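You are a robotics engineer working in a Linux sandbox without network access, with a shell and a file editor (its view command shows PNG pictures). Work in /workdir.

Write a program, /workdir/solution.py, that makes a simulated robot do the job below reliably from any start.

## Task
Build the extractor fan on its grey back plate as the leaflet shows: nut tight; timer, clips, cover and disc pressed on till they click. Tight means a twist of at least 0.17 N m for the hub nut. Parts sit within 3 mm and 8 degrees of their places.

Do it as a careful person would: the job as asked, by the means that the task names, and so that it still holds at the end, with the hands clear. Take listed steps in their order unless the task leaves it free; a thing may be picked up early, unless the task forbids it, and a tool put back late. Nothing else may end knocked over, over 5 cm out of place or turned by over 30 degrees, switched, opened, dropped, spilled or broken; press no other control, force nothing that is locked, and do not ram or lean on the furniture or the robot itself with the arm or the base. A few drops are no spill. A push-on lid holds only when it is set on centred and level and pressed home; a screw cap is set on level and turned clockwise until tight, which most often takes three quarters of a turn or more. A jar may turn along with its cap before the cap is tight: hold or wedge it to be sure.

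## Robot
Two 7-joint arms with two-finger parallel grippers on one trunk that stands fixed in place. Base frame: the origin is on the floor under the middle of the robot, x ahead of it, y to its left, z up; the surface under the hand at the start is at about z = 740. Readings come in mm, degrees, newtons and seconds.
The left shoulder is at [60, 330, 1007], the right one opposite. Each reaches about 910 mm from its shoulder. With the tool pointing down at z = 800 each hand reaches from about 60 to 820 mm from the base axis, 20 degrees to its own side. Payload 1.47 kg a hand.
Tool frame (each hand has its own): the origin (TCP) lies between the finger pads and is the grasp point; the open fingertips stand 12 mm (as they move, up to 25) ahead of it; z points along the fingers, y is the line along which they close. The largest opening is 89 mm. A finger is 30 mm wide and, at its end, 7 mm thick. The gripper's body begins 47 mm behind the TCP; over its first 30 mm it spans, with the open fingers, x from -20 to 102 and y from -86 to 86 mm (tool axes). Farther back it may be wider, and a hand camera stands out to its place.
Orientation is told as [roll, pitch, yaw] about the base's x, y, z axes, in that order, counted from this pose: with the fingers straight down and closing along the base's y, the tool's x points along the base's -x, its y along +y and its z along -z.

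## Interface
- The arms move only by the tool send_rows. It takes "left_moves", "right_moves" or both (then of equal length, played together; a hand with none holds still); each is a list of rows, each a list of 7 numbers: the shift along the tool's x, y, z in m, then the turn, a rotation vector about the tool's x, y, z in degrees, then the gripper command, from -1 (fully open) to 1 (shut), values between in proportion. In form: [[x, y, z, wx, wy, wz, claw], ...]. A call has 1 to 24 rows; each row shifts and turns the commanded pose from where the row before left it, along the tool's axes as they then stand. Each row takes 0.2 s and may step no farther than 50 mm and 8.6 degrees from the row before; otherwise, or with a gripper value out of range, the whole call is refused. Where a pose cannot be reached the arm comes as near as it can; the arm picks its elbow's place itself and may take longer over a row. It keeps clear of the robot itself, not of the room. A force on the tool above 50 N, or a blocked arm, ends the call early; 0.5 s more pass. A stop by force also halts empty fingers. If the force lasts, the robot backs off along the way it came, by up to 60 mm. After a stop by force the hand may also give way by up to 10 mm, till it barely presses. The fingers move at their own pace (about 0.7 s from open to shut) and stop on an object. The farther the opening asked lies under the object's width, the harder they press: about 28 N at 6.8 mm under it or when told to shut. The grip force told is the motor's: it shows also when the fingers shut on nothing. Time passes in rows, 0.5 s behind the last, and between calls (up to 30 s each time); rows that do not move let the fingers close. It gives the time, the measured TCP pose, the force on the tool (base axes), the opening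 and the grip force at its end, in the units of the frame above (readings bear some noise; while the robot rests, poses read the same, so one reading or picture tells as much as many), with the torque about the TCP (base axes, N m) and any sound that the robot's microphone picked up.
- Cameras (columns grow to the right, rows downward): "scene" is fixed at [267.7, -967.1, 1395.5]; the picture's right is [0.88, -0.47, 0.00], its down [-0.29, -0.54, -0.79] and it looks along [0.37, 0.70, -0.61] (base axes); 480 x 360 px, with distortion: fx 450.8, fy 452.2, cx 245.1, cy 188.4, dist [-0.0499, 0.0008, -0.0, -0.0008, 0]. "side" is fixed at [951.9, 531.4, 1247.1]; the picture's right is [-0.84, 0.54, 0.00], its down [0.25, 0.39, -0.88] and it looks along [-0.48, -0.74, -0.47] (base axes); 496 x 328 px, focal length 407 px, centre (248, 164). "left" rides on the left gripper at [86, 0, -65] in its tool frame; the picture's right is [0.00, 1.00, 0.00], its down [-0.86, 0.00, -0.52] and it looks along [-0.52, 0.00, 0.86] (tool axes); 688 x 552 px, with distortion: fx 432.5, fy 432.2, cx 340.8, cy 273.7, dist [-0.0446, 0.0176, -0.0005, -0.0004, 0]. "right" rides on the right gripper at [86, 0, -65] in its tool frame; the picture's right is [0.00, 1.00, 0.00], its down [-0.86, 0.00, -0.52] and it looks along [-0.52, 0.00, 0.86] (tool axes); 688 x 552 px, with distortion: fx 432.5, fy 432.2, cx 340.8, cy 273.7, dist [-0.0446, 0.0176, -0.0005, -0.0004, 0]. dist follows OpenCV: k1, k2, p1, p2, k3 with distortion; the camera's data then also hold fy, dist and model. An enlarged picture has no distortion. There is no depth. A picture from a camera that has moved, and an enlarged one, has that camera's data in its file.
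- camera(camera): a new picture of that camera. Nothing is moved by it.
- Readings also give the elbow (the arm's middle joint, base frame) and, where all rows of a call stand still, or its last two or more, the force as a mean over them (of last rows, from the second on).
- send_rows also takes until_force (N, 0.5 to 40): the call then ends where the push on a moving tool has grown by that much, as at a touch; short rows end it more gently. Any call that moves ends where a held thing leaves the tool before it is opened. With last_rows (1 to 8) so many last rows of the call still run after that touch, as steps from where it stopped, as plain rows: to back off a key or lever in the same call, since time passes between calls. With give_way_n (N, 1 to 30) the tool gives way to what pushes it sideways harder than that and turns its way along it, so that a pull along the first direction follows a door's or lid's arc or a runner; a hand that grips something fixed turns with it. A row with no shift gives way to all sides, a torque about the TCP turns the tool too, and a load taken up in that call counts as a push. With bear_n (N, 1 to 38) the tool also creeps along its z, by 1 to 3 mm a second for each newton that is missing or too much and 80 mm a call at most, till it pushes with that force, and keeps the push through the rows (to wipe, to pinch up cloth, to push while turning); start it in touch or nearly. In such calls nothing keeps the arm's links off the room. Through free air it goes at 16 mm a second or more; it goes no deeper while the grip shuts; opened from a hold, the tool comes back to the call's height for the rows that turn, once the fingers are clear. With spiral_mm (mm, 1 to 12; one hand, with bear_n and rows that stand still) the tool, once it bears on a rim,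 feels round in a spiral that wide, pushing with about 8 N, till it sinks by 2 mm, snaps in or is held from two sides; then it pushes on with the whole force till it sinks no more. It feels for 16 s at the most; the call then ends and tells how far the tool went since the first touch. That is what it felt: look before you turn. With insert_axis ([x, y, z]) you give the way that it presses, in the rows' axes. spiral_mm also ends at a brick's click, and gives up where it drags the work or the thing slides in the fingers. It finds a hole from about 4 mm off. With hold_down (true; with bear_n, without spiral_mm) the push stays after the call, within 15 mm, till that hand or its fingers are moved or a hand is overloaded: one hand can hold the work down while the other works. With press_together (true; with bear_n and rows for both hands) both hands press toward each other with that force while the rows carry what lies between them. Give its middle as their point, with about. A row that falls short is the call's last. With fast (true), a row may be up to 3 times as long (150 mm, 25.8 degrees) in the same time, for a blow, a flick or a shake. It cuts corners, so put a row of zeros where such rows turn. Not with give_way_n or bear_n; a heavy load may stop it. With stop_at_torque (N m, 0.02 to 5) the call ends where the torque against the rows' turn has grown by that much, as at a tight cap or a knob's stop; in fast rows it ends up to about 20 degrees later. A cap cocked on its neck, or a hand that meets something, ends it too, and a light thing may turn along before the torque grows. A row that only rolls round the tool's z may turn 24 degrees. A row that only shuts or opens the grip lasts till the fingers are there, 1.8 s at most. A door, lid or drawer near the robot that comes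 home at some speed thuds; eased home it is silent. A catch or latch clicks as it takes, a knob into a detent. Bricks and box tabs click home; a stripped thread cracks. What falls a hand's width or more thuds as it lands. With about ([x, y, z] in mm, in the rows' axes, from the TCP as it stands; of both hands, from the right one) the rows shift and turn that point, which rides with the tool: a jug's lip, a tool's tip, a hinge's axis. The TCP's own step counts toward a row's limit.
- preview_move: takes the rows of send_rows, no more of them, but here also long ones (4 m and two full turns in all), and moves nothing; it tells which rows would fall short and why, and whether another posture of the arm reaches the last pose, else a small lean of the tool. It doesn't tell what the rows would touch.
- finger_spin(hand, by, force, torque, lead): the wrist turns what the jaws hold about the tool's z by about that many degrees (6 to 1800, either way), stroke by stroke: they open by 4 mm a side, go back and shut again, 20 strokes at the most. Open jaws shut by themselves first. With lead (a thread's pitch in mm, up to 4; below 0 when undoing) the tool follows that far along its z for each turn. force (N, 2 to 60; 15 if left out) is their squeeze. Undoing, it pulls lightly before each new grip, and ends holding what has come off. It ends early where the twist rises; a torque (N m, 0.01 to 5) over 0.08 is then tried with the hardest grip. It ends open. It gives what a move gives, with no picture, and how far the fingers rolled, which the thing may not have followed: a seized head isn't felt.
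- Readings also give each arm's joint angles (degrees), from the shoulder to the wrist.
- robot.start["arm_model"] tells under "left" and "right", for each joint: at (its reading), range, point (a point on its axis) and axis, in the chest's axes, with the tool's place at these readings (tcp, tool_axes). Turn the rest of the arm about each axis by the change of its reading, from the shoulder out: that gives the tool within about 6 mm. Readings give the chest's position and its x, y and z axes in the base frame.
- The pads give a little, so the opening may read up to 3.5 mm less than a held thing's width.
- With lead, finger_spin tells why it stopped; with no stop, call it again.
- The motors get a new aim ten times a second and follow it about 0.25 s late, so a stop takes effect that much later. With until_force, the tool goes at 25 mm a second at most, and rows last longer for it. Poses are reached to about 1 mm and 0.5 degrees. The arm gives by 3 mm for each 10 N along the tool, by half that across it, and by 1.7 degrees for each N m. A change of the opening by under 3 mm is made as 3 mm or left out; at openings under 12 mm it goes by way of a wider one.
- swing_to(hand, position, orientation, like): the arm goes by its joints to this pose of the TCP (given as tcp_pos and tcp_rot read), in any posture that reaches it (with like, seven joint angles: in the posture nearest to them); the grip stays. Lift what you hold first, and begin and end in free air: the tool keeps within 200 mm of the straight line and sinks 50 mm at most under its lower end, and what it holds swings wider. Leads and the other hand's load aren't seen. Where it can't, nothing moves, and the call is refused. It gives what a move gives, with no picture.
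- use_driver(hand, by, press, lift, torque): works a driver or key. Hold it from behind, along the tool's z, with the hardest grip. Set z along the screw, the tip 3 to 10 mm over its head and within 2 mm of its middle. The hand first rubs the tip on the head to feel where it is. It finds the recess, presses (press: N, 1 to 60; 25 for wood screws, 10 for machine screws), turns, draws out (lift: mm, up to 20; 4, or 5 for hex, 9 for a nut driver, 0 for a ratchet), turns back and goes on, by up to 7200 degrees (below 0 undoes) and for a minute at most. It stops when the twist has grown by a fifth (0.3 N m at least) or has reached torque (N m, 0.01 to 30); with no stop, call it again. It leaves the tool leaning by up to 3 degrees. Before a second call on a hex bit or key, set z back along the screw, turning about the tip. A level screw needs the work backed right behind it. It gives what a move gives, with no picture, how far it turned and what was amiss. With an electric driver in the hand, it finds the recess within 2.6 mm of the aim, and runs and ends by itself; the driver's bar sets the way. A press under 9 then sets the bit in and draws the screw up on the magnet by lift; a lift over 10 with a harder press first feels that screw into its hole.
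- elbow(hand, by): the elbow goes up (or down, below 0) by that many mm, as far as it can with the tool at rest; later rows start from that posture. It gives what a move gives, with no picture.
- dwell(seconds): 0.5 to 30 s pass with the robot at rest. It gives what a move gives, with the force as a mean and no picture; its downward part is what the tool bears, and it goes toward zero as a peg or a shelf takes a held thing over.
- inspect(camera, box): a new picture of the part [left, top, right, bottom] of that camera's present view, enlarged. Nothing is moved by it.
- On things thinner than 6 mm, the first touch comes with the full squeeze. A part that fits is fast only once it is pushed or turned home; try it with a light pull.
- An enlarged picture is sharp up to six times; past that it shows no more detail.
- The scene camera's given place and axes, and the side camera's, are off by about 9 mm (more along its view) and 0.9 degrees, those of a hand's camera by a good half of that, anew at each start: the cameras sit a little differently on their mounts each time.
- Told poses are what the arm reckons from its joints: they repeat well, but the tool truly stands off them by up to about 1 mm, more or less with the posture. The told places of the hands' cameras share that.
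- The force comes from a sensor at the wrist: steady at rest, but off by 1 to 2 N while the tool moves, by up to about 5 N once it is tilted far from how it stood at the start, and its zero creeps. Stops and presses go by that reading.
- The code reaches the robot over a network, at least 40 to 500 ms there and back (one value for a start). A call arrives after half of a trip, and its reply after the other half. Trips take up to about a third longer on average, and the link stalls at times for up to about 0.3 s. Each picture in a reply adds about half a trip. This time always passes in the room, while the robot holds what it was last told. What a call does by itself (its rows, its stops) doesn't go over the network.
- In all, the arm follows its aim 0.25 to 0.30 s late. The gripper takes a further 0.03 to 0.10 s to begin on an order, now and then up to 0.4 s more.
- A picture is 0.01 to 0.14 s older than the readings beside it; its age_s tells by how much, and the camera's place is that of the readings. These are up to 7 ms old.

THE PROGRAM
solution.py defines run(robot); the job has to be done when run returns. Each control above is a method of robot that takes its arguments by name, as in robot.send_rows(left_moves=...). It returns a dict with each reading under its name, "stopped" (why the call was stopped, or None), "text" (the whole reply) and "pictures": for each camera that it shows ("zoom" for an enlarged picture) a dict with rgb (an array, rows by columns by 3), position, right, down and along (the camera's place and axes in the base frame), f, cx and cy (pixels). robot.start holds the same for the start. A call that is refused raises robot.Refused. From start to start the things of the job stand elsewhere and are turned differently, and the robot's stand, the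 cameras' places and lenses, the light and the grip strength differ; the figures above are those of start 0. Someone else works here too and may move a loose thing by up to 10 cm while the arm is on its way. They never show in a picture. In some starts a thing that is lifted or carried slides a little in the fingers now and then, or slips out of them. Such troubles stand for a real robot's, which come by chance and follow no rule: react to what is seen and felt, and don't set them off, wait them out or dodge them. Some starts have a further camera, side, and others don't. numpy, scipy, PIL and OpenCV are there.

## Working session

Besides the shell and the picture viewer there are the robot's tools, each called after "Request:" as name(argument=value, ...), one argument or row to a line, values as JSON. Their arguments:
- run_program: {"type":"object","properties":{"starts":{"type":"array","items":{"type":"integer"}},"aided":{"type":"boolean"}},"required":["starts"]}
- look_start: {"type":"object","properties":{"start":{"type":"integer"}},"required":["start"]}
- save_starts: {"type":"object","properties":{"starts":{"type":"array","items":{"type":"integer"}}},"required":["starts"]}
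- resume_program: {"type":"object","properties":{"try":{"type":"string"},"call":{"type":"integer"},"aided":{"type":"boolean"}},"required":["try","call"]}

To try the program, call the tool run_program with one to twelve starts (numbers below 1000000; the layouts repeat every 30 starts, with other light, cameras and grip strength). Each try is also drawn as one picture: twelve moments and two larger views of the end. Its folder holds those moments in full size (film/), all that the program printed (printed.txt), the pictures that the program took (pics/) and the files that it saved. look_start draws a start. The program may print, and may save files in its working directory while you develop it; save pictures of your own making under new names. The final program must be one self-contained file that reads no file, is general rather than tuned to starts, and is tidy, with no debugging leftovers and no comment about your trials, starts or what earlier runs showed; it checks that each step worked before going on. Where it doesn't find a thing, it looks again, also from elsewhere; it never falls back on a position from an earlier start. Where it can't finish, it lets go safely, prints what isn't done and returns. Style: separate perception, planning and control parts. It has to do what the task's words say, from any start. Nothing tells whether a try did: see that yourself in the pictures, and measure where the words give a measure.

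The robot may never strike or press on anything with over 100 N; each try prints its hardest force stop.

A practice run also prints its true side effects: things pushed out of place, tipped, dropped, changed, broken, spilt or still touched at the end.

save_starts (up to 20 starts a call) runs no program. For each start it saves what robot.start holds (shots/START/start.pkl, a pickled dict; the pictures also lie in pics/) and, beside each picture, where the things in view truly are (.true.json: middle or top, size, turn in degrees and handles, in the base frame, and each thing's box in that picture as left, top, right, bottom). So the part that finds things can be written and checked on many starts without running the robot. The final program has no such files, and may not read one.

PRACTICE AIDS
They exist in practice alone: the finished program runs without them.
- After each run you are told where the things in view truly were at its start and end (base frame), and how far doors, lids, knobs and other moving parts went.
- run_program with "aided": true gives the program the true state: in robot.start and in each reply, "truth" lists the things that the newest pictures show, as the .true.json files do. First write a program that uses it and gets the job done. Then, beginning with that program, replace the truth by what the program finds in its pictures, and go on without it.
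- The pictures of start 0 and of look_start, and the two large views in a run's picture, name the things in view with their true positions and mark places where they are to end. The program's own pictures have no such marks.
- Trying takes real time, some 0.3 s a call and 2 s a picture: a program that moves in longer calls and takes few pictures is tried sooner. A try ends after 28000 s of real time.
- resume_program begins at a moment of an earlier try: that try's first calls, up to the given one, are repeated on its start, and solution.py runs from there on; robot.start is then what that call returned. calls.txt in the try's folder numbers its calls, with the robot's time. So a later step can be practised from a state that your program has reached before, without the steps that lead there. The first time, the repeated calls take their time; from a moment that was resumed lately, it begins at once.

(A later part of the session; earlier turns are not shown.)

```bash
cd /workdir; cat src/4_plan.py; cat src/5_control.py; cat src/9_dev.py
```

```text
# ======================================================================================
# Planning
# ======================================================================================

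SHOULDERS = {'left': np.array([60.0, 330, 1007]), 'right': np.array([60.0, -330, 1007])}
WRIST_REACH = 636        # from the shoulder, with a little to spare
MOST_ROLL = 150          # of the last joint, from the middle of its range
YAW_STEP = 15
LOOK_HEIGHT = 55         # of the hand over a grasp, to look at the thing
SPARE_GAP = 12           # the fingers open this much wider than a thing to take it
RELEASE_GAP = 8          # and this much wider to let it go


@dataclass(eq=False)
class Hold:
    """How the fingers go about a kind of part."""
    widths: tuple           # at which it can be gripped: along its y, then along its x
    tips: float             # the fingertips' height over its foot in the grip
    top: float              # the height at which the fingertips push on it from above
    straddle: float = 0.0   # and their gap for that, to leave out what stands up in its middle
    opening: float = 0.0    # that is asked of the fingers in the grip; a rubber part is only nipped


HOLDS = {CAPACITOR: Hold((22,), 19, 40), TIMER: Hold((44, 32), 11.5, 23.5, 14), SHUTTER: Hold((46,), 11, 20, 36),
         MOUNT: Hold((16,), 2.5, 11, 9, 11), MOTOR: Hold((48,), 9, 28, 16), CLIP: Hold((15,), 2.5, 14),
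         IMPELLER: Hold((30,), 17.5, 27, 14), NUT: Hold((24.4,), 4, 12, 12), COVER: Hold((44,), 89, 102),
         DISC: Hold((56,), 3.5, 18)}


@dataclass(eq=False)
class Step:
    """One part's place on the plate, the base that takes it, and how it is fixed."""
    kind: Kind
    base: Kind
    seat: np.ndarray
    entry: float           # at this height over its seat it meets its pin or rim
    caught: float          # below this height it is surely on that pin or within that rim
    rest: float = 0.0      # and down to this height it slides freely
    fixing: str = 'set'


STEPS = ([Step(CAPACITOR, PLATE, upright(*CUP, 4), 14, 9),
          Step(TIMER, PLATE, upright(*FRAME, 4.5), 7.5, 6, 4.7, 'click'),
          Step(SHUTTER, PLATE, upright(*SEAT, 4), 7, 4)]
         + [Step(MOUNT, PLATE, upright(*pin, 4), 26, 24.3, 0, 'slide') for pin in PINS]
         + [Step(MOTOR, PLATE, upright(0, 0, 15), 15, 9)]
         + [Step(CLIP, PLATE, upright(*pin, 19), 11, 6, 1.8, 'click') for pin in PINS]
         + [Step(IMPELLER, MOTOR, upright(0, 0, 43), 38, 28),
            Step(NUT, MOTOR, upright(0, 0, 70), 11, 9, 7, 'screw'),
            Step(COVER, PLATE, upright(0, 0, 4), 9, 5, 1.6, 'click'),
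            Step(DISC, COVER, upright(0, 0, 92), 14, 8, 1.2, 'click')])
PITCH = 1.25             # of the nut's thread
TIGHT = 0.17             # N m


def steps_before(step):
    return STEPS[:STEPS.index(step)]


def assembly(steps):
    """The kind that the plate makes with the parts of these steps on it."""
    shape = Shape().add(PLATE.shape, np.eye(4))
    for step in steps:
        shape.add(step.kind.shape, step.seat)
    covered = any(step.kind is COVER for step in steps)
    return replace(PLATE, shape=shape, face=face(COVER.face.half, COVER.face.top + 4) if covered else PLATE.face)


def base_of(step):
    """The edges of a step's base, among the solids of all that is fitted before it."""
    shape = Shape().add(PLATE.shape, np.eye(4), step.base is PLATE)
    for earlier in steps_before(step):
        shape.add(earlier.kind.shape, earlier.seat, earlier.kind is step.base)
    return shape


@dataclass
class Grasp:
    """A hand on a thing, and how the thing is to be turned on its seat."""
    side: str
    grip: np.ndarray       # the tool in the thing's frame
    width: float
    turn: float = 0.0
    cost: float = 0.0


def azimuth(side, position):
    return np.degrees(np.arctan2(*(position[:2] - SHOULDERS[side][:2])[::-1]))


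def roll_of(side, tool):
    """About where the last joint stands; 0 with the camera on the far side of the hand."""
    return wrap(azimuth(side, tool[:3, 3]) - yaw_of(tool))


def stretch(side, tool):
    """How far the wrist is from the shoulder."""
    flange = tool[:3, 3] - 247 * tool[:3, 2] - SHOULDERS[side]
    outward = flange - (flange @ tool[:3, 2]) * tool[:3, 2]
    return norm(flange - 76 * outward / norm(outward))


def reaches(side, tool):
    return (abs(roll_of(side, tool)) <= MOST_ROLL and tool[0, 3] > 150
            and all(110 < stretch(side, raised(tool, height)) < WRIST_REACH for height in (0, LOOK_HEIGHT + 20)))


def crowding(tool, gap, things):
    """How closely a hand here is beset by the things; infinite if it would touch one."""
    points = carry(tool, hand_points(round(gap)))
    near = [thing for thing in things if apart(thing.place, tool) < 170 + 1.5 * thing.kind.size]
    room = np.array([99.0] + [c for t in near for c in t.kind.shape.clearances(carry(inv(t.place), points))])
    return np.inf if room.min() < 0.5 else (4 * np.maximum(1 - room / 9, 0) ** 3 + np.exp(-room / 25) / 20).sum()


def grip_pose(kind, width, yaw, offset=0.0, tilt=0.0):
    """The tool in a thing's frame, with its x axis at this yaw and the thing this far along the pads."""
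    lowest = HOLDS[kind].tips + 13 * np.sin(np.radians(tilt))
    return (upright(0, 0, 0, yaw) @ pose((-offset, 0, lowest)) @ pose(turn=(0, -tilt, 0))
            @ pose(turn=(180, 0, 0)) @ pose((0, 0, -tip_ahead(width))))


def grip_options(kind):
    """The yaws at which a kind can be gripped, with its width there."""
    widths = HOLDS[kind].widths
    if len(widths) == 1:
        return [(yaw, widths[0]) for yaw in range(0, 360, YAW_STEP)]
    return [(yaw, widths[yaw // 90 % 2]) for yaw in range(0, 360, 90)]


def plan_grasp(side, thing, seat, things, tilt=0):
    """The best way for a hand to take a thing and to set it on a seat; None if there is none."""
    kind, others = thing.kind, [other for other in things if other is not thing]

    def cost_at(place, grip, gap):
        tool = place @ grip
        if not reaches(side, tool) or tilt and abs(roll_of(side, tool)) > 50:
            return np.inf
        return crowding(tool, gap, others) + (roll_of(side, tool) / 150) ** 2 / 2

    best = None
    for offset in (-9 * np.sin(np.radians(tilt)) * 2,) if tilt else (0, -5, 5):
        options = [(yaw, width, grip_pose(kind, width, yaw, offset, tilt)) for yaw, width in grip_options(kind)]
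        taking = [cost_at(thing.place, grip, width + SPARE_GAP) for _, width, grip in options]
        setting = [cost_at(seat, grip, width + RELEASE_GAP) for _, width, grip in options]
        for (i, (yaw, width, grip)), (j, (seat_yaw, _, _)) in itertools.product(enumerate(options), repeat=2):
            cost = taking[i] + setting[j] + (0 if tilt else abs(offset) / 10)
            if (seat_yaw - yaw) % (kind.period or YAW_STEP) == 0 and cost < (best.cost if best else np.inf):
                best = Grasp(side, grip, width, seat_yaw - yaw, cost)
    return best


def handy_spots(side, thing, things, table):
    """Free spots for a thing that this hand reaches well, the nearest first."""
    spots = table.free_spots(thing.kind, [other for other in things if other is not thing])
    spots = [spot for spot in spots if 300 < norm(spot - SHOULDERS[side][:2]) < 600]
    return sorted(spots, key=lambda spot: norm(spot - thing.place[:2, 3]))


def plan_push(side, step, plate):
    """The pose in which the fingertips rest on a part that is on its seat, with the plate at this pose."""
    hold, around = HOLDS[step.kind], [Thing(assembly(steps_before(step)), plate)]
    tools = [plate @ step.seat @ upright(0, 0, hold.top + tip_ahead(hold.straddle), yaw) @ pose(turn=(180, 0, 0))
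             for yaw, _ in grip_options(step.kind)]
    return min(tools, key=lambda tool: (not reaches(side, tool),
                                        crowding(tool, hold.straddle, around) + abs(roll_of(side, tool)) / 150))


def plan_fetch(thing, builder, things, table):
    """A grasp, by either hand, and a free spot on the table from where the builder can take the thing."""
    spots = handy_spots(builder, thing, things, table)
    for tilt, side in itertools.product((0, 12, 22, 32, 42), sorted(SHOULDERS, key=lambda s: s != builder)):
        for spot in [s for s in spots if 300 < norm(s - SHOULDERS[side][:2]) < 660][:3]:
            swing = azimuth(side, spot) - azimuth(side, thing.place[:2, 3])
            place = upright(*spot, TABLE_Z, yaw_of(thing.place) + swing)
            grasp = plan_grasp(side, thing, place, things, tilt)
            if grasp:
                return grasp, place
    return None, None


def straight(start, end, step, turn_step=6.0):
    """Poses along the straight way from one pose to another."""
    turn = turn_of(inv(start) @ end)
    count = int(max(norm(end[:3, 3] - start[:3, 3]) / step, norm(turn) / turn_step)) + 1
    return [pose((end[:3, 3] - start[:3, 3]) * k / count) @ start @ pose(turn=turn * k / count)
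            for k in range(1, count + 1)]


def plan_route(side, start, end, points, things):
    """Poses that take a hand (points: its outside and its load) over the things, no higher than need be."""
    rolls = roll_of(side, start), roll_of(side, end)
    tilts = [upright(0, 0, 0, -yaw_of(tool))[:3, :3] @ tool[:3, :3] for tool in (start, end)]
    bend = Rotation.from_matrix(tilts[0].T @ tilts[1]).as_rotvec(degrees=True)

    def between(share):
        position = start[:3, 3] + share * (end[:3, 3] - start[:3, 3])
        tool = upright(*position, azimuth(side, position) - rolls[0] - share * (rolls[1] - rolls[0]))
        tool[:3, :3] = tool[:3, :3] @ tilts[0]
        return tool @ pose(turn=share * bend)

    swing = abs(rolls[1] - rolls[0]) + abs(azimuth(side, end[:3, 3]) - azimuth(side, start[:3, 3])) + norm(bend)
    shares = np.linspace(0, 1, int(max(norm(end[:3, 3] - start[:3, 3]) / 32, swing / 7)) + 2)
    tools = [between(share) for share in shares]
    level = -np.inf
    for tool in tools + [between(share) for share in (shares[1:] + shares[:-1]) / 2]:
        outside = carry(tool, points)
        rise = max([TABLE_Z + 20 - outside[:, 2].min()]
                   + [t.kind.shape.rise_needed(carry(inv(t.place), outside), 16) for t in things
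                      if apart(t.place, tool) < 190 + 1.5 * t.kind.size])
        if rise > 0:
            level = max(level, tool[2, 3] + rise)
    lifts = [max(0.0, level - tool[2, 3]) for tool in (start, end)]
    corners = [start] + [raised(tool, np.interp(share, (0, 1), lifts)) for tool, share in zip(tools, shares)] + [end]
    route = straight(corners[0], corners[1], 30) + corners[1:2] * int(lifts[0] > 1)
    for first, second in zip(corners[1:-2], corners[2:-1]):
        route += straight(first, second, 45, 8.4)
    return route + corners[-2:-1] * int(lifts[1] > 1) + straight(corners[-2], end, 25)


# ======================================================================================
# Control
# ======================================================================================

GIVE_UPWARD, GIVE_OUTWARD = 0.45, 0.15   # how far the arm gives for each newton of a downward push
GIVE_SIDEWAYS = 0.15                     # and for each newton from the side
MOST_PUSH = 47


class Trouble(Exception):
    """A step didn't go as planned."""


class Stuck(Exception):
    """The job can't go on."""


class Arm:
    """One arm: its moves, its grip and its camera."""

    def __init__(self, robot, side):
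        self.robot, self.side, self.mount, self.calibrated = robot, side, NOMINAL_MOUNT, False
        self.opening = OPEN_GAP   # that is asked of the fingers
        self.load = None       # the thing in the fingers
        self.grip = None       # its pose in the tool frame
        self.width = 0.0       # and its width between the pads
        self.aim = np.eye(4)   # the commanded pose, as far as it can be told
        self.origin = None     # where it was taken from
        self.clicked = False   # whether something has clicked home, and has not popped out again
        self.read(robot.start)

    @property
    def holding(self):
        return self.gap > 6 and self.squeeze > 2.5

    @property
    def roll(self):
        return roll_of(self.side, self.aim)

    @property
    def wound(self):
        """Whether the first and third joints have crept against each other, which uses up their range."""
        return abs(self.joints[2]) > 60

    def read(self, reply, straining=False):
        """Takes in a reply. Unless the arm strains against something, its aim is about where it stands."""
        self.tool = tool_pose(reply[f'{self.side}_tcp_pos'], reply[f'{self.side}_tcp_rot'])
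        self.gap, self.squeeze = reply[f'{self.side}_finger_gap'], reply[f'{self.side}_grip_force']
        self.joints = reply[f'{self.side}_joint angles']
        self.force, self.twist = np.array(reply[f'{self.side}_force']), reply[f'{self.side}_wrist_torque'][2]
        for sound in re.findall(r'snap|click|pop', reply['text'].partition('heard:')[2]):
            self.clicked = sound != 'pop'
        if reply['stopped'] or not straining:
            lag = inv(self.aim) @ self.tool
            share = 0.3 if norm(lag[:3, 3]) < 1.5 and norm(turn_of(lag)) < 1 and not reply['stopped'] else 1.0
            self.aim = self.aim @ pose(share * lag[:3, 3], share * turn_of(lag))
        if self.load:
            self.load.place = self.tool @ self.grip
        self.reply = reply  # DEV
        trace(self, reply)  # DEV
        return reply['stopped']

    def call(self, control, **arguments):
        try:
            return getattr(self.robot, control)(**arguments)
        except self.robot.Refused as refusal:
            raise Trouble(f'the robot refused a move: {refusal}') from refusal

    def follow(self, poses, straining=False, **options):
        """Goes through the poses, a row for each. Gives the reason if it is stopped on the way."""
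        for first in range(0, len(poses), 24):
            some = poses[first:first + 24]
            steps = [inv(a) @ b for a, b in zip([poses[first - 1] if first else self.aim] + some, some)]
            claw = np.clip((44.6 - self.opening) / 44.3, -1, 1)
            rows = np.round([[*step[:3, 3] / 1000, *turn_of(step), claw] for step in steps], 7).tolist()
            self.aim = some[-1]
            stopped = self.read(self.call('send_rows', **{f'{self.side}_moves': rows}, **options), straining)
            if self.load and not self.holding:
                thing, self.load, thing.lost = self.load, None, True
                raise Trouble(f'the {thing.kind.name} has slipped out of the fingers')
            if stopped:
                return stopped
        return None

    def go(self, target, step=20, **options):
        return self.follow(straight(self.aim, target, step), **options)

    def stay(self, rows, **options):
        return self.follow([self.aim] * rows, **options)

    def settle(self, target, tolerance, points=((0, 0, 20),)):
        """Goes to a pose nearby, till points that ride with the tool are where they should be."""
        for _ in range(4):
            self.follow(straight(self.aim, target, 15) + [target])
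            if norm((carry(self.tool, points) - carry(target, points))[:, :2], axis=1).max() < tolerance:
                return

    def lean(self, force, drift=(0, 0), rows=1):
        """Pushes straight down by this much more. Under a push the arm gives way upward and outward."""
        level = np.add(drift, GIVE_OUTWARD * force * heading(azimuth(self.side, self.tool[:3, 3])))
        return self.follow([pose((*-level, -GIVE_UPWARD * force)) @ self.aim] * rows, straining=True)

    def press(self, most, travel):
        """Pushes down harder and harder till it clicks, or up to a force, or over a way."""
        start, idle = self.tool[:3, 3], self.force
        for _ in range(14):
            moved, force = self.tool[:3, 3] - start, self.force - idle
            if self.clicked or norm(force) > most - 1.5 or -moved[2] > travel:
                return
            if self.lean(min(8, most - norm(force)), 0.7 * (moved - GIVE_SIDEWAYS * force)[:2], 3):
                return

    def turn(self, by, pace=24, **options):
        """Rolls the tool about its own axis, clockwise as seen from behind, by so much a row."""
        count = int(abs(by) / pace) + 1
        return self.follow([self.aim @ pose(turn=(0, 0, by * (k + 1) / count)) for k in range(count)], **options)

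    def twist_home(self, enough):
        """Twists what the fingers hold, pressing so that the work stays put. Gives the greatest twist."""
        self.lean(8)
        twists = []
        while len(twists) < 5 and max(twists, default=0) < enough:
            self.turn(5, straining=True)
            twists.append(self.twist)
        return max(twists)

    def set_gap(self, gap):
        self.opening = gap

    def move_fingers(self, gap):
        self.set_gap(gap)
        self.stay(2)

    def swing(self, position):
        """Goes by the joints to point down at a position, with the elbow up and the camera on the far side."""
        bearing = float(azimuth(self.side, np.array(position))) * (1 if self.side == 'right' else -1)
        self.read(self.call('swing_to', hand=self.side, position=list(position), orientation=[0, 0, 180],
                            like=[bearing, -10, 0, 125, 0, 55, bearing]))

    def look(self):
        self.read(self.robot.dwell(seconds=0.5))
        picture = self.robot.camera(camera=self.side)['pictures'][self.side]
        return View(picture, self.tool, self.gap, self.mount)

    def enlarge(self, box):
        picture = self.robot.inspect(camera=self.side, box=[int(edge) for edge in box])['pictures']['zoom']
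        return View(picture, self.tool, self.gap, self.mount)

    def close_up(self, view, points):
        """An enlarged picture of the part of a view that holds these points."""
        pixels = np.clip(view.project(points)[0], 0, view.size)
        half = np.minimum(max(np.ptp(pixels, axis=0) / 2 / view.size) + 0.04, 0.5) * np.array(view.size)
        middle = np.clip((pixels.min(axis=0) + pixels.max(axis=0)) / 2, half, view.size - half)
        return self.enlarge([*(middle - half), *(middle + half)])

    def calibrate(self):
        """Finds how the camera sits on the hand. The fingers have to be open, before a light ground."""
        self.mount = NOMINAL_MOUNT
        whole = self.look()
        mount, support = find_mount(whole, [self.enlarge((0, 330, 276, 552)), self.enlarge((412, 330, 688, 552))])
        self.mount, self.calibrated = mount, support > 0.85
        log('calibrate', self.side, support, six(inv(NOMINAL_MOUNT) @ mount))  # DEV




# DEV-BEGIN
import pickle, re
np.set_printoptions(suppress=True, precision=2, linewidth=200)
_n = [0]
def six(T): return np.r_[T[:3, 3], turn_of(T)]
def log(*a):
    with open('log.txt', 'a') as f: print(*[round(float(x), 2) if isinstance(x, (float, np.floating)) else x for x in a], file=f)
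def trace(arm, r):
    s = arm.side
    extra = [l for l in r['text'].split('\n') if l and not re.match(r'(time|left_|right_|chest|(left|right) joints allow)', l)]
    log('   .', r['time'], s[0], np.array(r[s + '_tcp_pos']), np.array(r[s + '_tcp_rot']), 'F', np.array(r[s + '_force']), 'T', r[s + '_wrist_torque'][2], 'g', r[s + '_finger_gap'], r[s + '_grip_force'], 'j', np.array(r[s + '_joint angles']).round().astype(int), *extra)
def keep(name, views, things, others):
    _n[0] += 1
    ims = []
    for v in views:
        im = v.rgb[..., ::-1].copy()
        for t in things:
            for u in v.edges(t.kind.shape, t.place, others)[1]: cv2.circle(im, (int(u[0] * 16), int(u[1] * 16)), 18, (0, 255, 0), -1, cv2.LINE_AA, 4)
        ims.append(cv2.copyMakeBorder(im, 0, 600 - im.shape[0], 0, 0, 0)[:560])
    cv2.imwrite(f'k{_n[0]:03d}_{name}_{things[0].kind.name.split()[-1] if things else ""}.jpg', np.hstack(ims) if len(ims) != 8 else np.vstack([np.hstack(ims[:4]), np.hstack(ims[4:])]))
    pickle.dump(([(cv2.imencode('.jpg', v.rgb, [1, 97, cv2.IMWRITE_JPEG_SAMPLING_FACTOR, cv2.IMWRITE_JPEG_SAMPLING_FACTOR_444])[1], v.focal, v.centre, v.tool, v.gap, v.camera) for v in views], [(t.kind.name, t.place) for t in things], [(t.kind.name, t.place) for t in others]), open(f'k{_n[0]:03d}.pkl', 'wb'))
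    log('keep', _n[0], name)
class Counted:
    def __init__(self, robot): self._r = robot; self.n = 0
    def __getattr__(self, k):
        v = getattr(self._r, k)
        if k in ('start', 'Refused'): return v
        def f(*a, **kw):
            r = v(*a, **kw); self.n += 1; return r
        return f
def save_state(job, tag):
    ix = {id(t): i for i, t in enumerate(job.things)}; n = job.builder.robot.n
    d = dict(n=n, origin={s: a.origin for s, a in job.arms.items()}, things=[(t.kind.name, t.place) for t in job.things], room=np.minimum(job.table.room, 250).astype(np.uint8), builder=job.builder.side, done=len(job.done),
             arms={s: (a.mount, a.opening, a.aim, ix.get(id(a.load)), a.grip, a.width) for s, a in job.arms.items()})
    pickle.dump(d, open(f's_{tag}.pkl' if not isinstance(tag, int) else f's_{tag}_{n}.pkl', 'wb')); log('state', tag, n)
def load_state(job):
    import base64, zlib
    if 'RESUME' not in globals(): return False
    d = pickle.loads(zlib.decompress(base64.b64decode(RESUME))); K = {k.name: k for k in KINDS}
    job.things = [Thing(K[n], p) for n, p in d['things']]; job.table = Table.__new__(Table); job.table.room = d['room'].astype(float); job.builder = job.arms[d['builder']]
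    job.builder.robot.n = d['n']
    for s, (m, c, aim, l, g, *w) in d['arms'].items():
        a = job.arms[s]; a.mount, a.opening, a.aim, a.load, a.grip, a.width = m, c if w else 44.6 - 44.3 * c, aim, None if l is None else job.things[l], g, w[0] if w else 0
    for a in job.arms.values(): a.origin = d.get('origin', {}).get(a.side)
    if 'fitted' in d:
        job.things = [t for i, t in enumerate(job.things) if i not in [f[1] for f in d['fitted']]]; d['done'] = len(d['fitted'])
    job.done = STEPS[:d['done']]; job.work = [t for t in job.things if t.kind is PLATE][0]; job.work.kind = assembly(job.done)
    return True
# DEV-END
```

```bash
cd /workdir; cat src/1_geometry.py src/2_shapes.py
```

```text
"""Builds the extractor fan on its back plate, as the leaflet shows.

The file has five parts: geometry, the shapes of the things, perception, planning, control.
The job itself comes last. Lengths are in mm, angles in degrees, and a pose is a 4 x 4 matrix.
"""
import itertools
import re
from dataclasses import dataclass, replace
from functools import cached_property, lru_cache

import cv2
import numpy as np
from numpy.linalg import inv, norm
from scipy.spatial.transform import Rotation

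# ======================================================================================
# Geometry
# ======================================================================================

TABLE_Z = 740.0
FINGERS_DOWN = np.diag([-1.0, 1.0, -1.0])


def pose(position=(0, 0, 0), turn=(0, 0, 0)):
    """The pose with this position and rotation vector."""
    matrix = np.eye(4)
    matrix[:3, :3] = Rotation.from_rotvec(turn, degrees=True).as_matrix()
    matrix[:3, 3] = position
    return matrix


def upright(x, y, z, yaw=0.0):
    return pose((x, y, z), (0, 0, yaw))


def tool_pose(position, roll_pitch_yaw):
    """The pose of a tool, from the figures that the robot tells."""
    matrix = pose(position)
    matrix[:3, :3] = Rotation.from_euler('xyz', roll_pitch_yaw, degrees=True).as_matrix() @ FINGERS_DOWN
    return matrix


def raised(matrix, height):
    return pose((0, 0, height)) @ matrix


def turn_of(matrix):
    return Rotation.from_matrix(matrix[:3, :3]).as_rotvec(degrees=True)


def yaw_of(matrix):
    return np.degrees(np.arctan2(matrix[1, 0], matrix[0, 0]))


def lean_of(matrix):
    """The angle between a pose's z axis and the vertical, whichever way it points."""
    return np.degrees(np.arccos(min(1.0, abs(matrix[2, 2]))))


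def carry(matrix, points):
    return np.asarray(points, float) @ matrix[:3, :3].T + matrix[:3, 3]


def wrap(angle, period=360.0):
    return (angle + period / 2) % period - period / 2


def heading(angle):
    return np.array([np.cos(np.radians(angle)), np.sin(np.radians(angle))])


def apart(first, second):
    """The level distance between two poses."""
    return norm(first[:2, 3] - second[:2, 3])


@dataclass
class Solid:
    """An upright box (half: its two half widths) or tube (half: its radius)."""
    at: tuple
    half: tuple
    bottom: float
    top: float
    bore: float = 0.0

    def level_distance(self, points):
        offset = points[..., :2] - self.at
        if len(self.half) == 1:
            return norm(offset, axis=-1) - self.half[0]
        beyond = np.abs(offset) - self.half
        return norm(np.maximum(beyond, 0), axis=-1) + np.minimum(beyond.max(axis=-1), 0)

    def hides(self, points, ways, lengths):
        """Which rays, from points along unit ways for these lengths, pass through the solid."""
        skin = 0.15
        offset = points[:, :2] - self.at

        def slab(start, way, low, high):
            ends = (np.array([[low + skin], [high - skin]]) - start) / np.where(abs(way) < 1e-9, 1e-9, way)
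            return ends.min(axis=0), ends.max(axis=0)

        def circle(radius):
            a = (ways[:, :2] ** 2).sum(axis=1) + 1e-12
            b = (offset * ways[:, :2]).sum(axis=1)
            root = np.sqrt(np.maximum(b * b - a * ((offset ** 2).sum(axis=1) - radius ** 2), 0))
            return (-b - root) / a, (-b + root) / a

        def inside(*spans):
            spans += (slab(points[:, 2], ways[:, 2], self.bottom, self.top), (0 * lengths, lengths))
            return np.maximum(np.min([s[1] for s in spans], axis=0) - np.max([s[0] for s in spans], axis=0), 0)

        if len(self.half) == 2:
            return inside(*(slab(offset[:, k], ways[:, k], -self.half[k], self.half[k]) for k in (0, 1))) > 0.2
        hollow = inside(circle(self.bore + skin)) if self.bore else 0
        return inside(circle(self.half[0] - skin)) - hollow > 0.2


class Shape:
    """The edges that a thing shows in pictures and the solids that it fills, in its own frame."""

    def __init__(self):
        self.points, self.tangents = np.zeros((0, 3)), np.zeros((0, 3))
        self.walls, self.solids = [], []

    def _edge(self, points, tangents):
        self.points = np.vstack([self.points, points])
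        self.tangents = np.vstack([self.tangents, tangents])
        return self

    def ring(self, radius, z, at=(0, 0)):
        count = int(np.clip(4 * radius, 14, 56))
        cos, sin = heading(np.arange(count) * 360 / count)
        return self._edge(np.c_[at[0] + radius * cos, at[1] + radius * sin, 0 * cos + z], np.c_[-sin, cos, 0 * cos])

    def line(self, start, end, count=None):
        way = np.subtract(end, start, dtype=float)
        count = count or int(np.clip(norm(way) / 2.5, 4, 24))
        shares = np.linspace(0.08, 0.92, count)[:, None]
        return self._edge(start + way * shares, way / norm(way) + 0 * shares)

    def rectangle(self, half, z, at=(0, 0)):
        corners = [(at[0] + i * half[0], at[1] + j * half[1], z) for i, j in ((1, 1), (-1, 1), (-1, -1), (1, -1))]
        for k in range(4):
            self.line(corners[k - 1], corners[k])
        return self

    def tube(self, radius, bottom, top, at=(0, 0), bore=0.0, outlined=True):
        self.solids.append(Solid(at, (radius,), bottom, top, bore))
        if outlined:
            self.walls.append(self.solids[-1])
        return self

    def box(self, half, bottom, top, at=(0, 0)):
        self.solids.append(Solid(at, half, bottom, top))
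        return self

    def fence(self, half, thickness, bottom, top, at=(0, 0)):
        """Four thin walls round a rectangle."""
        t = thickness / 2
        for side in (-1, 1):
            self.box((t, half[1]), bottom, top, (at[0] + side * (half[0] - t), at[1]))
            self.box((half[0], t), bottom, top, (at[0], at[1] + side * (half[1] - t)))
        return self

    def add(self, other, place, outlined=True):
        """Takes in another shape that stands upright, and square to this one if it has boxes."""
        def moved(solids):
            return [replace(solid, at=tuple(carry(place, (*solid.at, 0))[:2]), bottom=solid.bottom + place[2, 3],
                            top=solid.top + place[2, 3]) for solid in solids]

        self.solids += moved(other.solids)
        if outlined:
            self.walls += moved(other.walls)
            self._edge(carry(place, other.points), other.tangents @ place[:3, :3].T)
        return self

    def edges_from(self, eye):
        """All edge points and their tangents, with the outlines of round walls as this eye sees them."""
        points, tangents = [self.points], [self.tangents]
        for wall in self.walls:
            offset = eye[:2] - wall.at
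            towards = np.degrees(np.arctan2(offset[1], offset[0]))
            aside = np.degrees(np.arccos(wall.half[0] / max(norm(offset), wall.half[0])))
            count = int(np.clip((wall.top - wall.bottom) / 2, 3, 9))
            heights = wall.bottom + (wall.top - wall.bottom) * np.linspace(0.12, 0.88, count)
            for side in (-1, 1):
                spot = wall.at + wall.half[0] * heading(towards + side * aside)
                points.append(np.c_[np.tile(spot, (count, 1)), heights])
                tangents.append(np.tile([0.0, 0.0, 1.0], (count, 1)))
        return np.vstack(points), np.vstack(tangents)

    def hides(self, points, eye):
        lengths = norm(eye - points, axis=1)
        ways = (eye - points) / lengths[:, None]
        hidden = np.zeros(len(points), bool)
        for solid in self.solids:
            hidden |= solid.hides(points, ways, lengths)
        return hidden

    def clearances(self, points):
        """How far the points stay from each solid, beside or above it."""
        return [np.maximum(solid.level_distance(points), points[..., 2] - solid.top).min() for solid in self.solids]

    def rise_needed(self, points, margin):
        """How far the points have to rise to be this far above every solid that they come this near."""
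        return max(np.max(solid.top + margin - points[:, 2], where=solid.level_distance(points) < margin,
                          initial=-np.inf) for solid in self.solids)

    @cached_property
    def soles(self):
        """Points round the foot of each solid."""
        ways = heading(np.arange(0, 360, 7.5)).T
        rims = [(solid, ways * solid.half[0] if len(solid.half) == 1 else np.clip(1.5 * ways, -1, 1) * solid.half)
                for solid in self.solids]
        return np.vstack([np.c_[rim + solid.at, np.full(len(rim), solid.bottom)] for solid, rim in rims])


# ======================================================================================
# The shapes of the things
# ======================================================================================

OPEN_GAP = 88.8
PIN_ANGLES = (0, 120, 240)
PINS = [tuple(40 * heading(angle)) for angle in PIN_ANGLES]
SEAT, CUP, FRAME = (-62, 0), (68, 50), (70, -45)


def tip_ahead(gap):
    """How far the fingertips stand ahead of the TCP at this opening."""
    return np.interp(gap, (0, 18, 31, 45, 56, 67, OPEN_GAP), (24.7, 25.3, 24.9, 23.6, 22.1, 19.7, 12.2))


def finger_outline():
    """The edges along which a hand's camera sees its own open fingers against the background."""
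    shape = Shape()
    for side in (-1, 1):
        pad, back = side * 44.73, side * 51.74
        shape.line((-10, pad, 11.07), (9, pad, 11.07), 20).line((-15.42, pad, 5), (-15.42, pad, -21), 20)
        shape.line((15.37, back, 7), (15.37, back, -5), 20)
        shape.line((13.6, side * 47.2, 11.75), (13.6, side * 50.7, 11.75), 12)
    return shape


def finger_solids(gap):
    shape, tip = Shape(), tip_ahead(gap)
    for side in (-1, 1):
        shape.box((16, 4.3), tip - 40, tip + 0.5, (0, side * (gap / 2 + 3.6)))
        shape.box((8.5, 4), tip - 40, tip - 7, (0, side * (gap / 2 + 10)))
        shape.box((14, 20), tip - 70, tip - 36, (0, side * (gap / 2 + 19)))
    return shape


@lru_cache(maxsize=None)
def hand_points(gap):
    """Points all over the outside of a hand, in its tool frame."""
    tip, inner = tip_ahead(gap), gap / 2
    halves = [((-15.4, 15.4), (inner, inner + 7.4), (tip - 38, tip), 4.5),
              ((-7.5, 7.5), (inner + 7.4, inner + 13.2), (tip - 38, tip - 8), 6),
              ((-14, 14), (inner, inner + 19), (tip - 54, tip - 38), 10),
              ((-9, 9), (inner + 19, inner + 33), (tip - 60, tip - 46), 14),
              ((-9, 9), (inner + 33, min(inner + 53, 89)), (tip - 75, tip - 55), 10),
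              ((-22, 22), (0, 53), (-80, -45), 11),
              ((-41, 41), (0, 56), (-260, -80), 20),
              ((-59, -32), (0, 20), (-122, -75), 14),
              ((36, 76), (0, 10), (-125, -80), 14),
              ((72, 114), (0, 16), (-100, -59), 11)]
    points = []
    for *sides, spacing in halves:
        box = np.array(list(itertools.product(*(np.linspace(a, b, int(np.ceil((b - a) / spacing)) + 1)
                                                for a, b in sides))))
        points.append(box[((box == box.min(axis=0)) | (box == box.max(axis=0))).any(axis=1)])
    return np.vstack(points + [half * (1, -1, 1) for half in points])


def plate_shape():
    shape = Shape().box((100, 85), 0, 4).fence((96, 81), 2, 4, 12.4).fence((19, 25), 2.5, 4, 12, FRAME)
    shape.rectangle((95.9, 80.9), 12.4).rectangle((94, 79), 12.4).rectangle((93.5, 78.5), 4)
    shape.ring(27, 11.1, SEAT).ring(24.45, 11.1, SEAT).ring(23.45, 10, SEAT).tube(27, 4, 11, SEAT, 24, False)
    shape.ring(15, 17.9, CUP).ring(12.17, 17.9, CUP).ring(11.47, 16.85, CUP).tube(15, 4, 17.8, CUP, 11.9)
    shape.rectangle((4, 16), 4.06, FRAME).rectangle((19, 25), 12, FRAME).rectangle((100, 85), 4)
    for pin in PINS:
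        shape.ring(1.76, 30, pin).tube(2.94, 4, 27.5, pin)
    return shape


def drum(radius, height, shoulder=None, crown=None):
    """An upright cylinder; above the height of a shoulder it narrows to the radius of its crown."""
    shape = Shape().ring(radius, 0).ring(radius, shoulder or height).tube(radius, 0, shoulder or height)
    return shape.ring(crown, height).tube(crown, 0, height, outlined=False) if crown else shape


def shutter_shape():
    shape = Shape().ring(23, 0).ring(23, 20).ring(20, 20).tube(23, 0, 20, bore=20).tube(23, 0, 8, outlined=False)
    return shape.line((-19, 1.1, 12), (19, 1.1, 12)).line((-19, -1.1, 12), (19, -1.1, 12))


def timer_shape():
    shape = Shape().box((16, 22), 0, 23.5).rectangle((16, 22), 23.5).ring(5, 24)
    for x, y in itertools.product((-16, 16), (-22, 22)):
        shape.line((x, y, 2), (x, y, 23.5))
    return shape


def motor_shape():
    shape = drum(24, 28, 26, 22).ring(24, 8.9).ring(24, 16.5).tube(3.9, 28, 65).ring(2.9, 66)
    for angle, ear in zip(PIN_ANGLES, PINS):
        shape.ring(8.5, 2.9, ear).ring(3.6, 2.9, ear).tube(8.5, 0, 2.9, ear, outlined=False)
        shape.tube(6, 0, 2.9, tuple(29 * heading(angle)), outlined=False)
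    return shape


def impeller_shape():
    return Shape().ring(15, 27).ring(4.4, 27).tube(15, 16, 27).tube(50, 0, 16, outlined=False)


def cover_shape():
    shape = Shape().box((100, 85), 0, 86.5).rectangle((100, 85), 87).rectangle((100, 85), 0)
    for x, y in itertools.product((-100, 100), (-85, 85)):
        shape.line((x, y, 0), (x, y, 87))
    for slot, side, lip in itertools.product(range(-7, 8), (-1, 1), (-2.15, 2.15)):
        shape.line((24 * side, 10.57 * slot + lip, 86.5), (70 * side, 10.57 * slot + lip, 86.5), 3)
    for slot, x in itertools.product(range(-7, 8), (-72, 72)):
        shape.line((x, 10.57 * slot - 0.5, 87), (x, 10.57 * slot + 0.5, 87), 1)
    return shape.ring(22, 100.4).ring(20.6, 102).ring(22, 87).tube(22, 87, 100.4).tube(20.6, 87, 102, outlined=False)


def leaflet_shape():
    """A board that leans back from its foot, which lies along the x axis."""
    shape = Shape().line((-210, 0, 2), (210, 0, 2), 48)
    for x in (-210, 210):
        shape.line((x, 0, 2), (x, 87, 162))
    for step in range(1, 14):
        depth = 195 - 144 * (step - 1) / 13
        shape.box((210, depth / 2), 0, 265 * step / 13, (0, 197 - depth / 2))
    return shape


# A colour runs from its matt to its glossy hue, and over a range of brightness. Hues are the logarithms
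# of red and of blue over green, the brightness is that of green; all are counted from the table's wood.
WOOD = ((0.0, 0.0), (0.0, 0.0), (-1.0, 0.4))
GREY = ((-0.26, 0.40), (-0.17, 0.27), (-0.7, 1.0))
BLACK = ((-0.22, 0.38), (-0.06, 0.14), (-2.2, -0.65))
ORANGE = ((0.35, -0.48), (0.15, 0.06), (-0.9, 0.5))
YELLOW = ((-0.04, -0.70), (-0.12, -0.16), (-0.3, 0.7))
BRASS = ((0.11, -0.55), (-0.12, -0.22), (-1.0, 0.9))
BLUE = ((-0.66, 0.86), (-0.36, 0.60), (-1.0, 0.3))
TEAL = ((-1.12, 0.32), (-0.60, 0.30), (-0.9, 0.6))


@dataclass(eq=False)
class Kind:
    """What is known of one kind of thing beforehand."""
    name: str
    shape: Shape
    colour: tuple
    face: Solid              # the coloured face that shows from above
    count: int = 1
    period: float = 0.0      # it looks the same after a turn by this much; 0 for a round thing

    @property
    def size(self):
        return norm(self.face.half)

    @property
    def radius(self):
        return norm(self.shape.soles[:, :2], axis=1).max()

    def yaws(self, step):
        return np.arange(0, self.period, step) if self.period else [0.0]


def face(half, z, bore=0.0):
    return Solid((0, 0), half, z, z, bore)


PLATE = Kind('back plate', plate_shape(), GREY, face((100, 85), 9), period=360)
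COVER = Kind('cover', cover_shape(), GREY, face((100, 85), 87), period=180)
LEAFLET = Kind('leaflet', leaflet_shape(), GREY, Solid((0, 25), (210, 25), 4, 4), period=360)
CAPACITOR = Kind('capacitor', drum(11, 40, 39, 10), YELLOW, face((10.5,), 40))
TIMER = Kind('timer', timer_shape(), BLUE, face((16, 22), 24, 5), period=180)
SHUTTER = Kind('shutter', shutter_shape(), GREY, face((23,), 20), period=180)
MOUNT = Kind('mount', drum(8, 11).ring(3.4, 11), BLACK, face((8,), 11), count=3)
MOTOR = Kind('motor', motor_shape(), GREY, face((23,), 27), period=120)
CLIP = Kind('clip', drum(7.5, 14, 12, 6.8), ORANGE, face((7,), 13), count=3)
IMPELLER = Kind('impeller', impeller_shape(), TEAL, face((15,), 27, 4.4))
NUT = Kind('nut', drum(12.3, 12).ring(4.2, 12), BRASS, face((12,), 12, 4.2))
DISC = Kind('disc', drum(28, 18, 15, 26), GREY, face((27,), 17))
KINDS = (PLATE, COVER, LEAFLET, CAPACITOR, TIMER, SHUTTER, MOUNT, MOTOR, CLIP, IMPELLER, NUT, DISC)


@dataclass(eq=False)
class Thing:
    kind: Kind
    place: np.ndarray
    score: float = 1.0
    lost: bool = False       # it is known to have gone from its place
```

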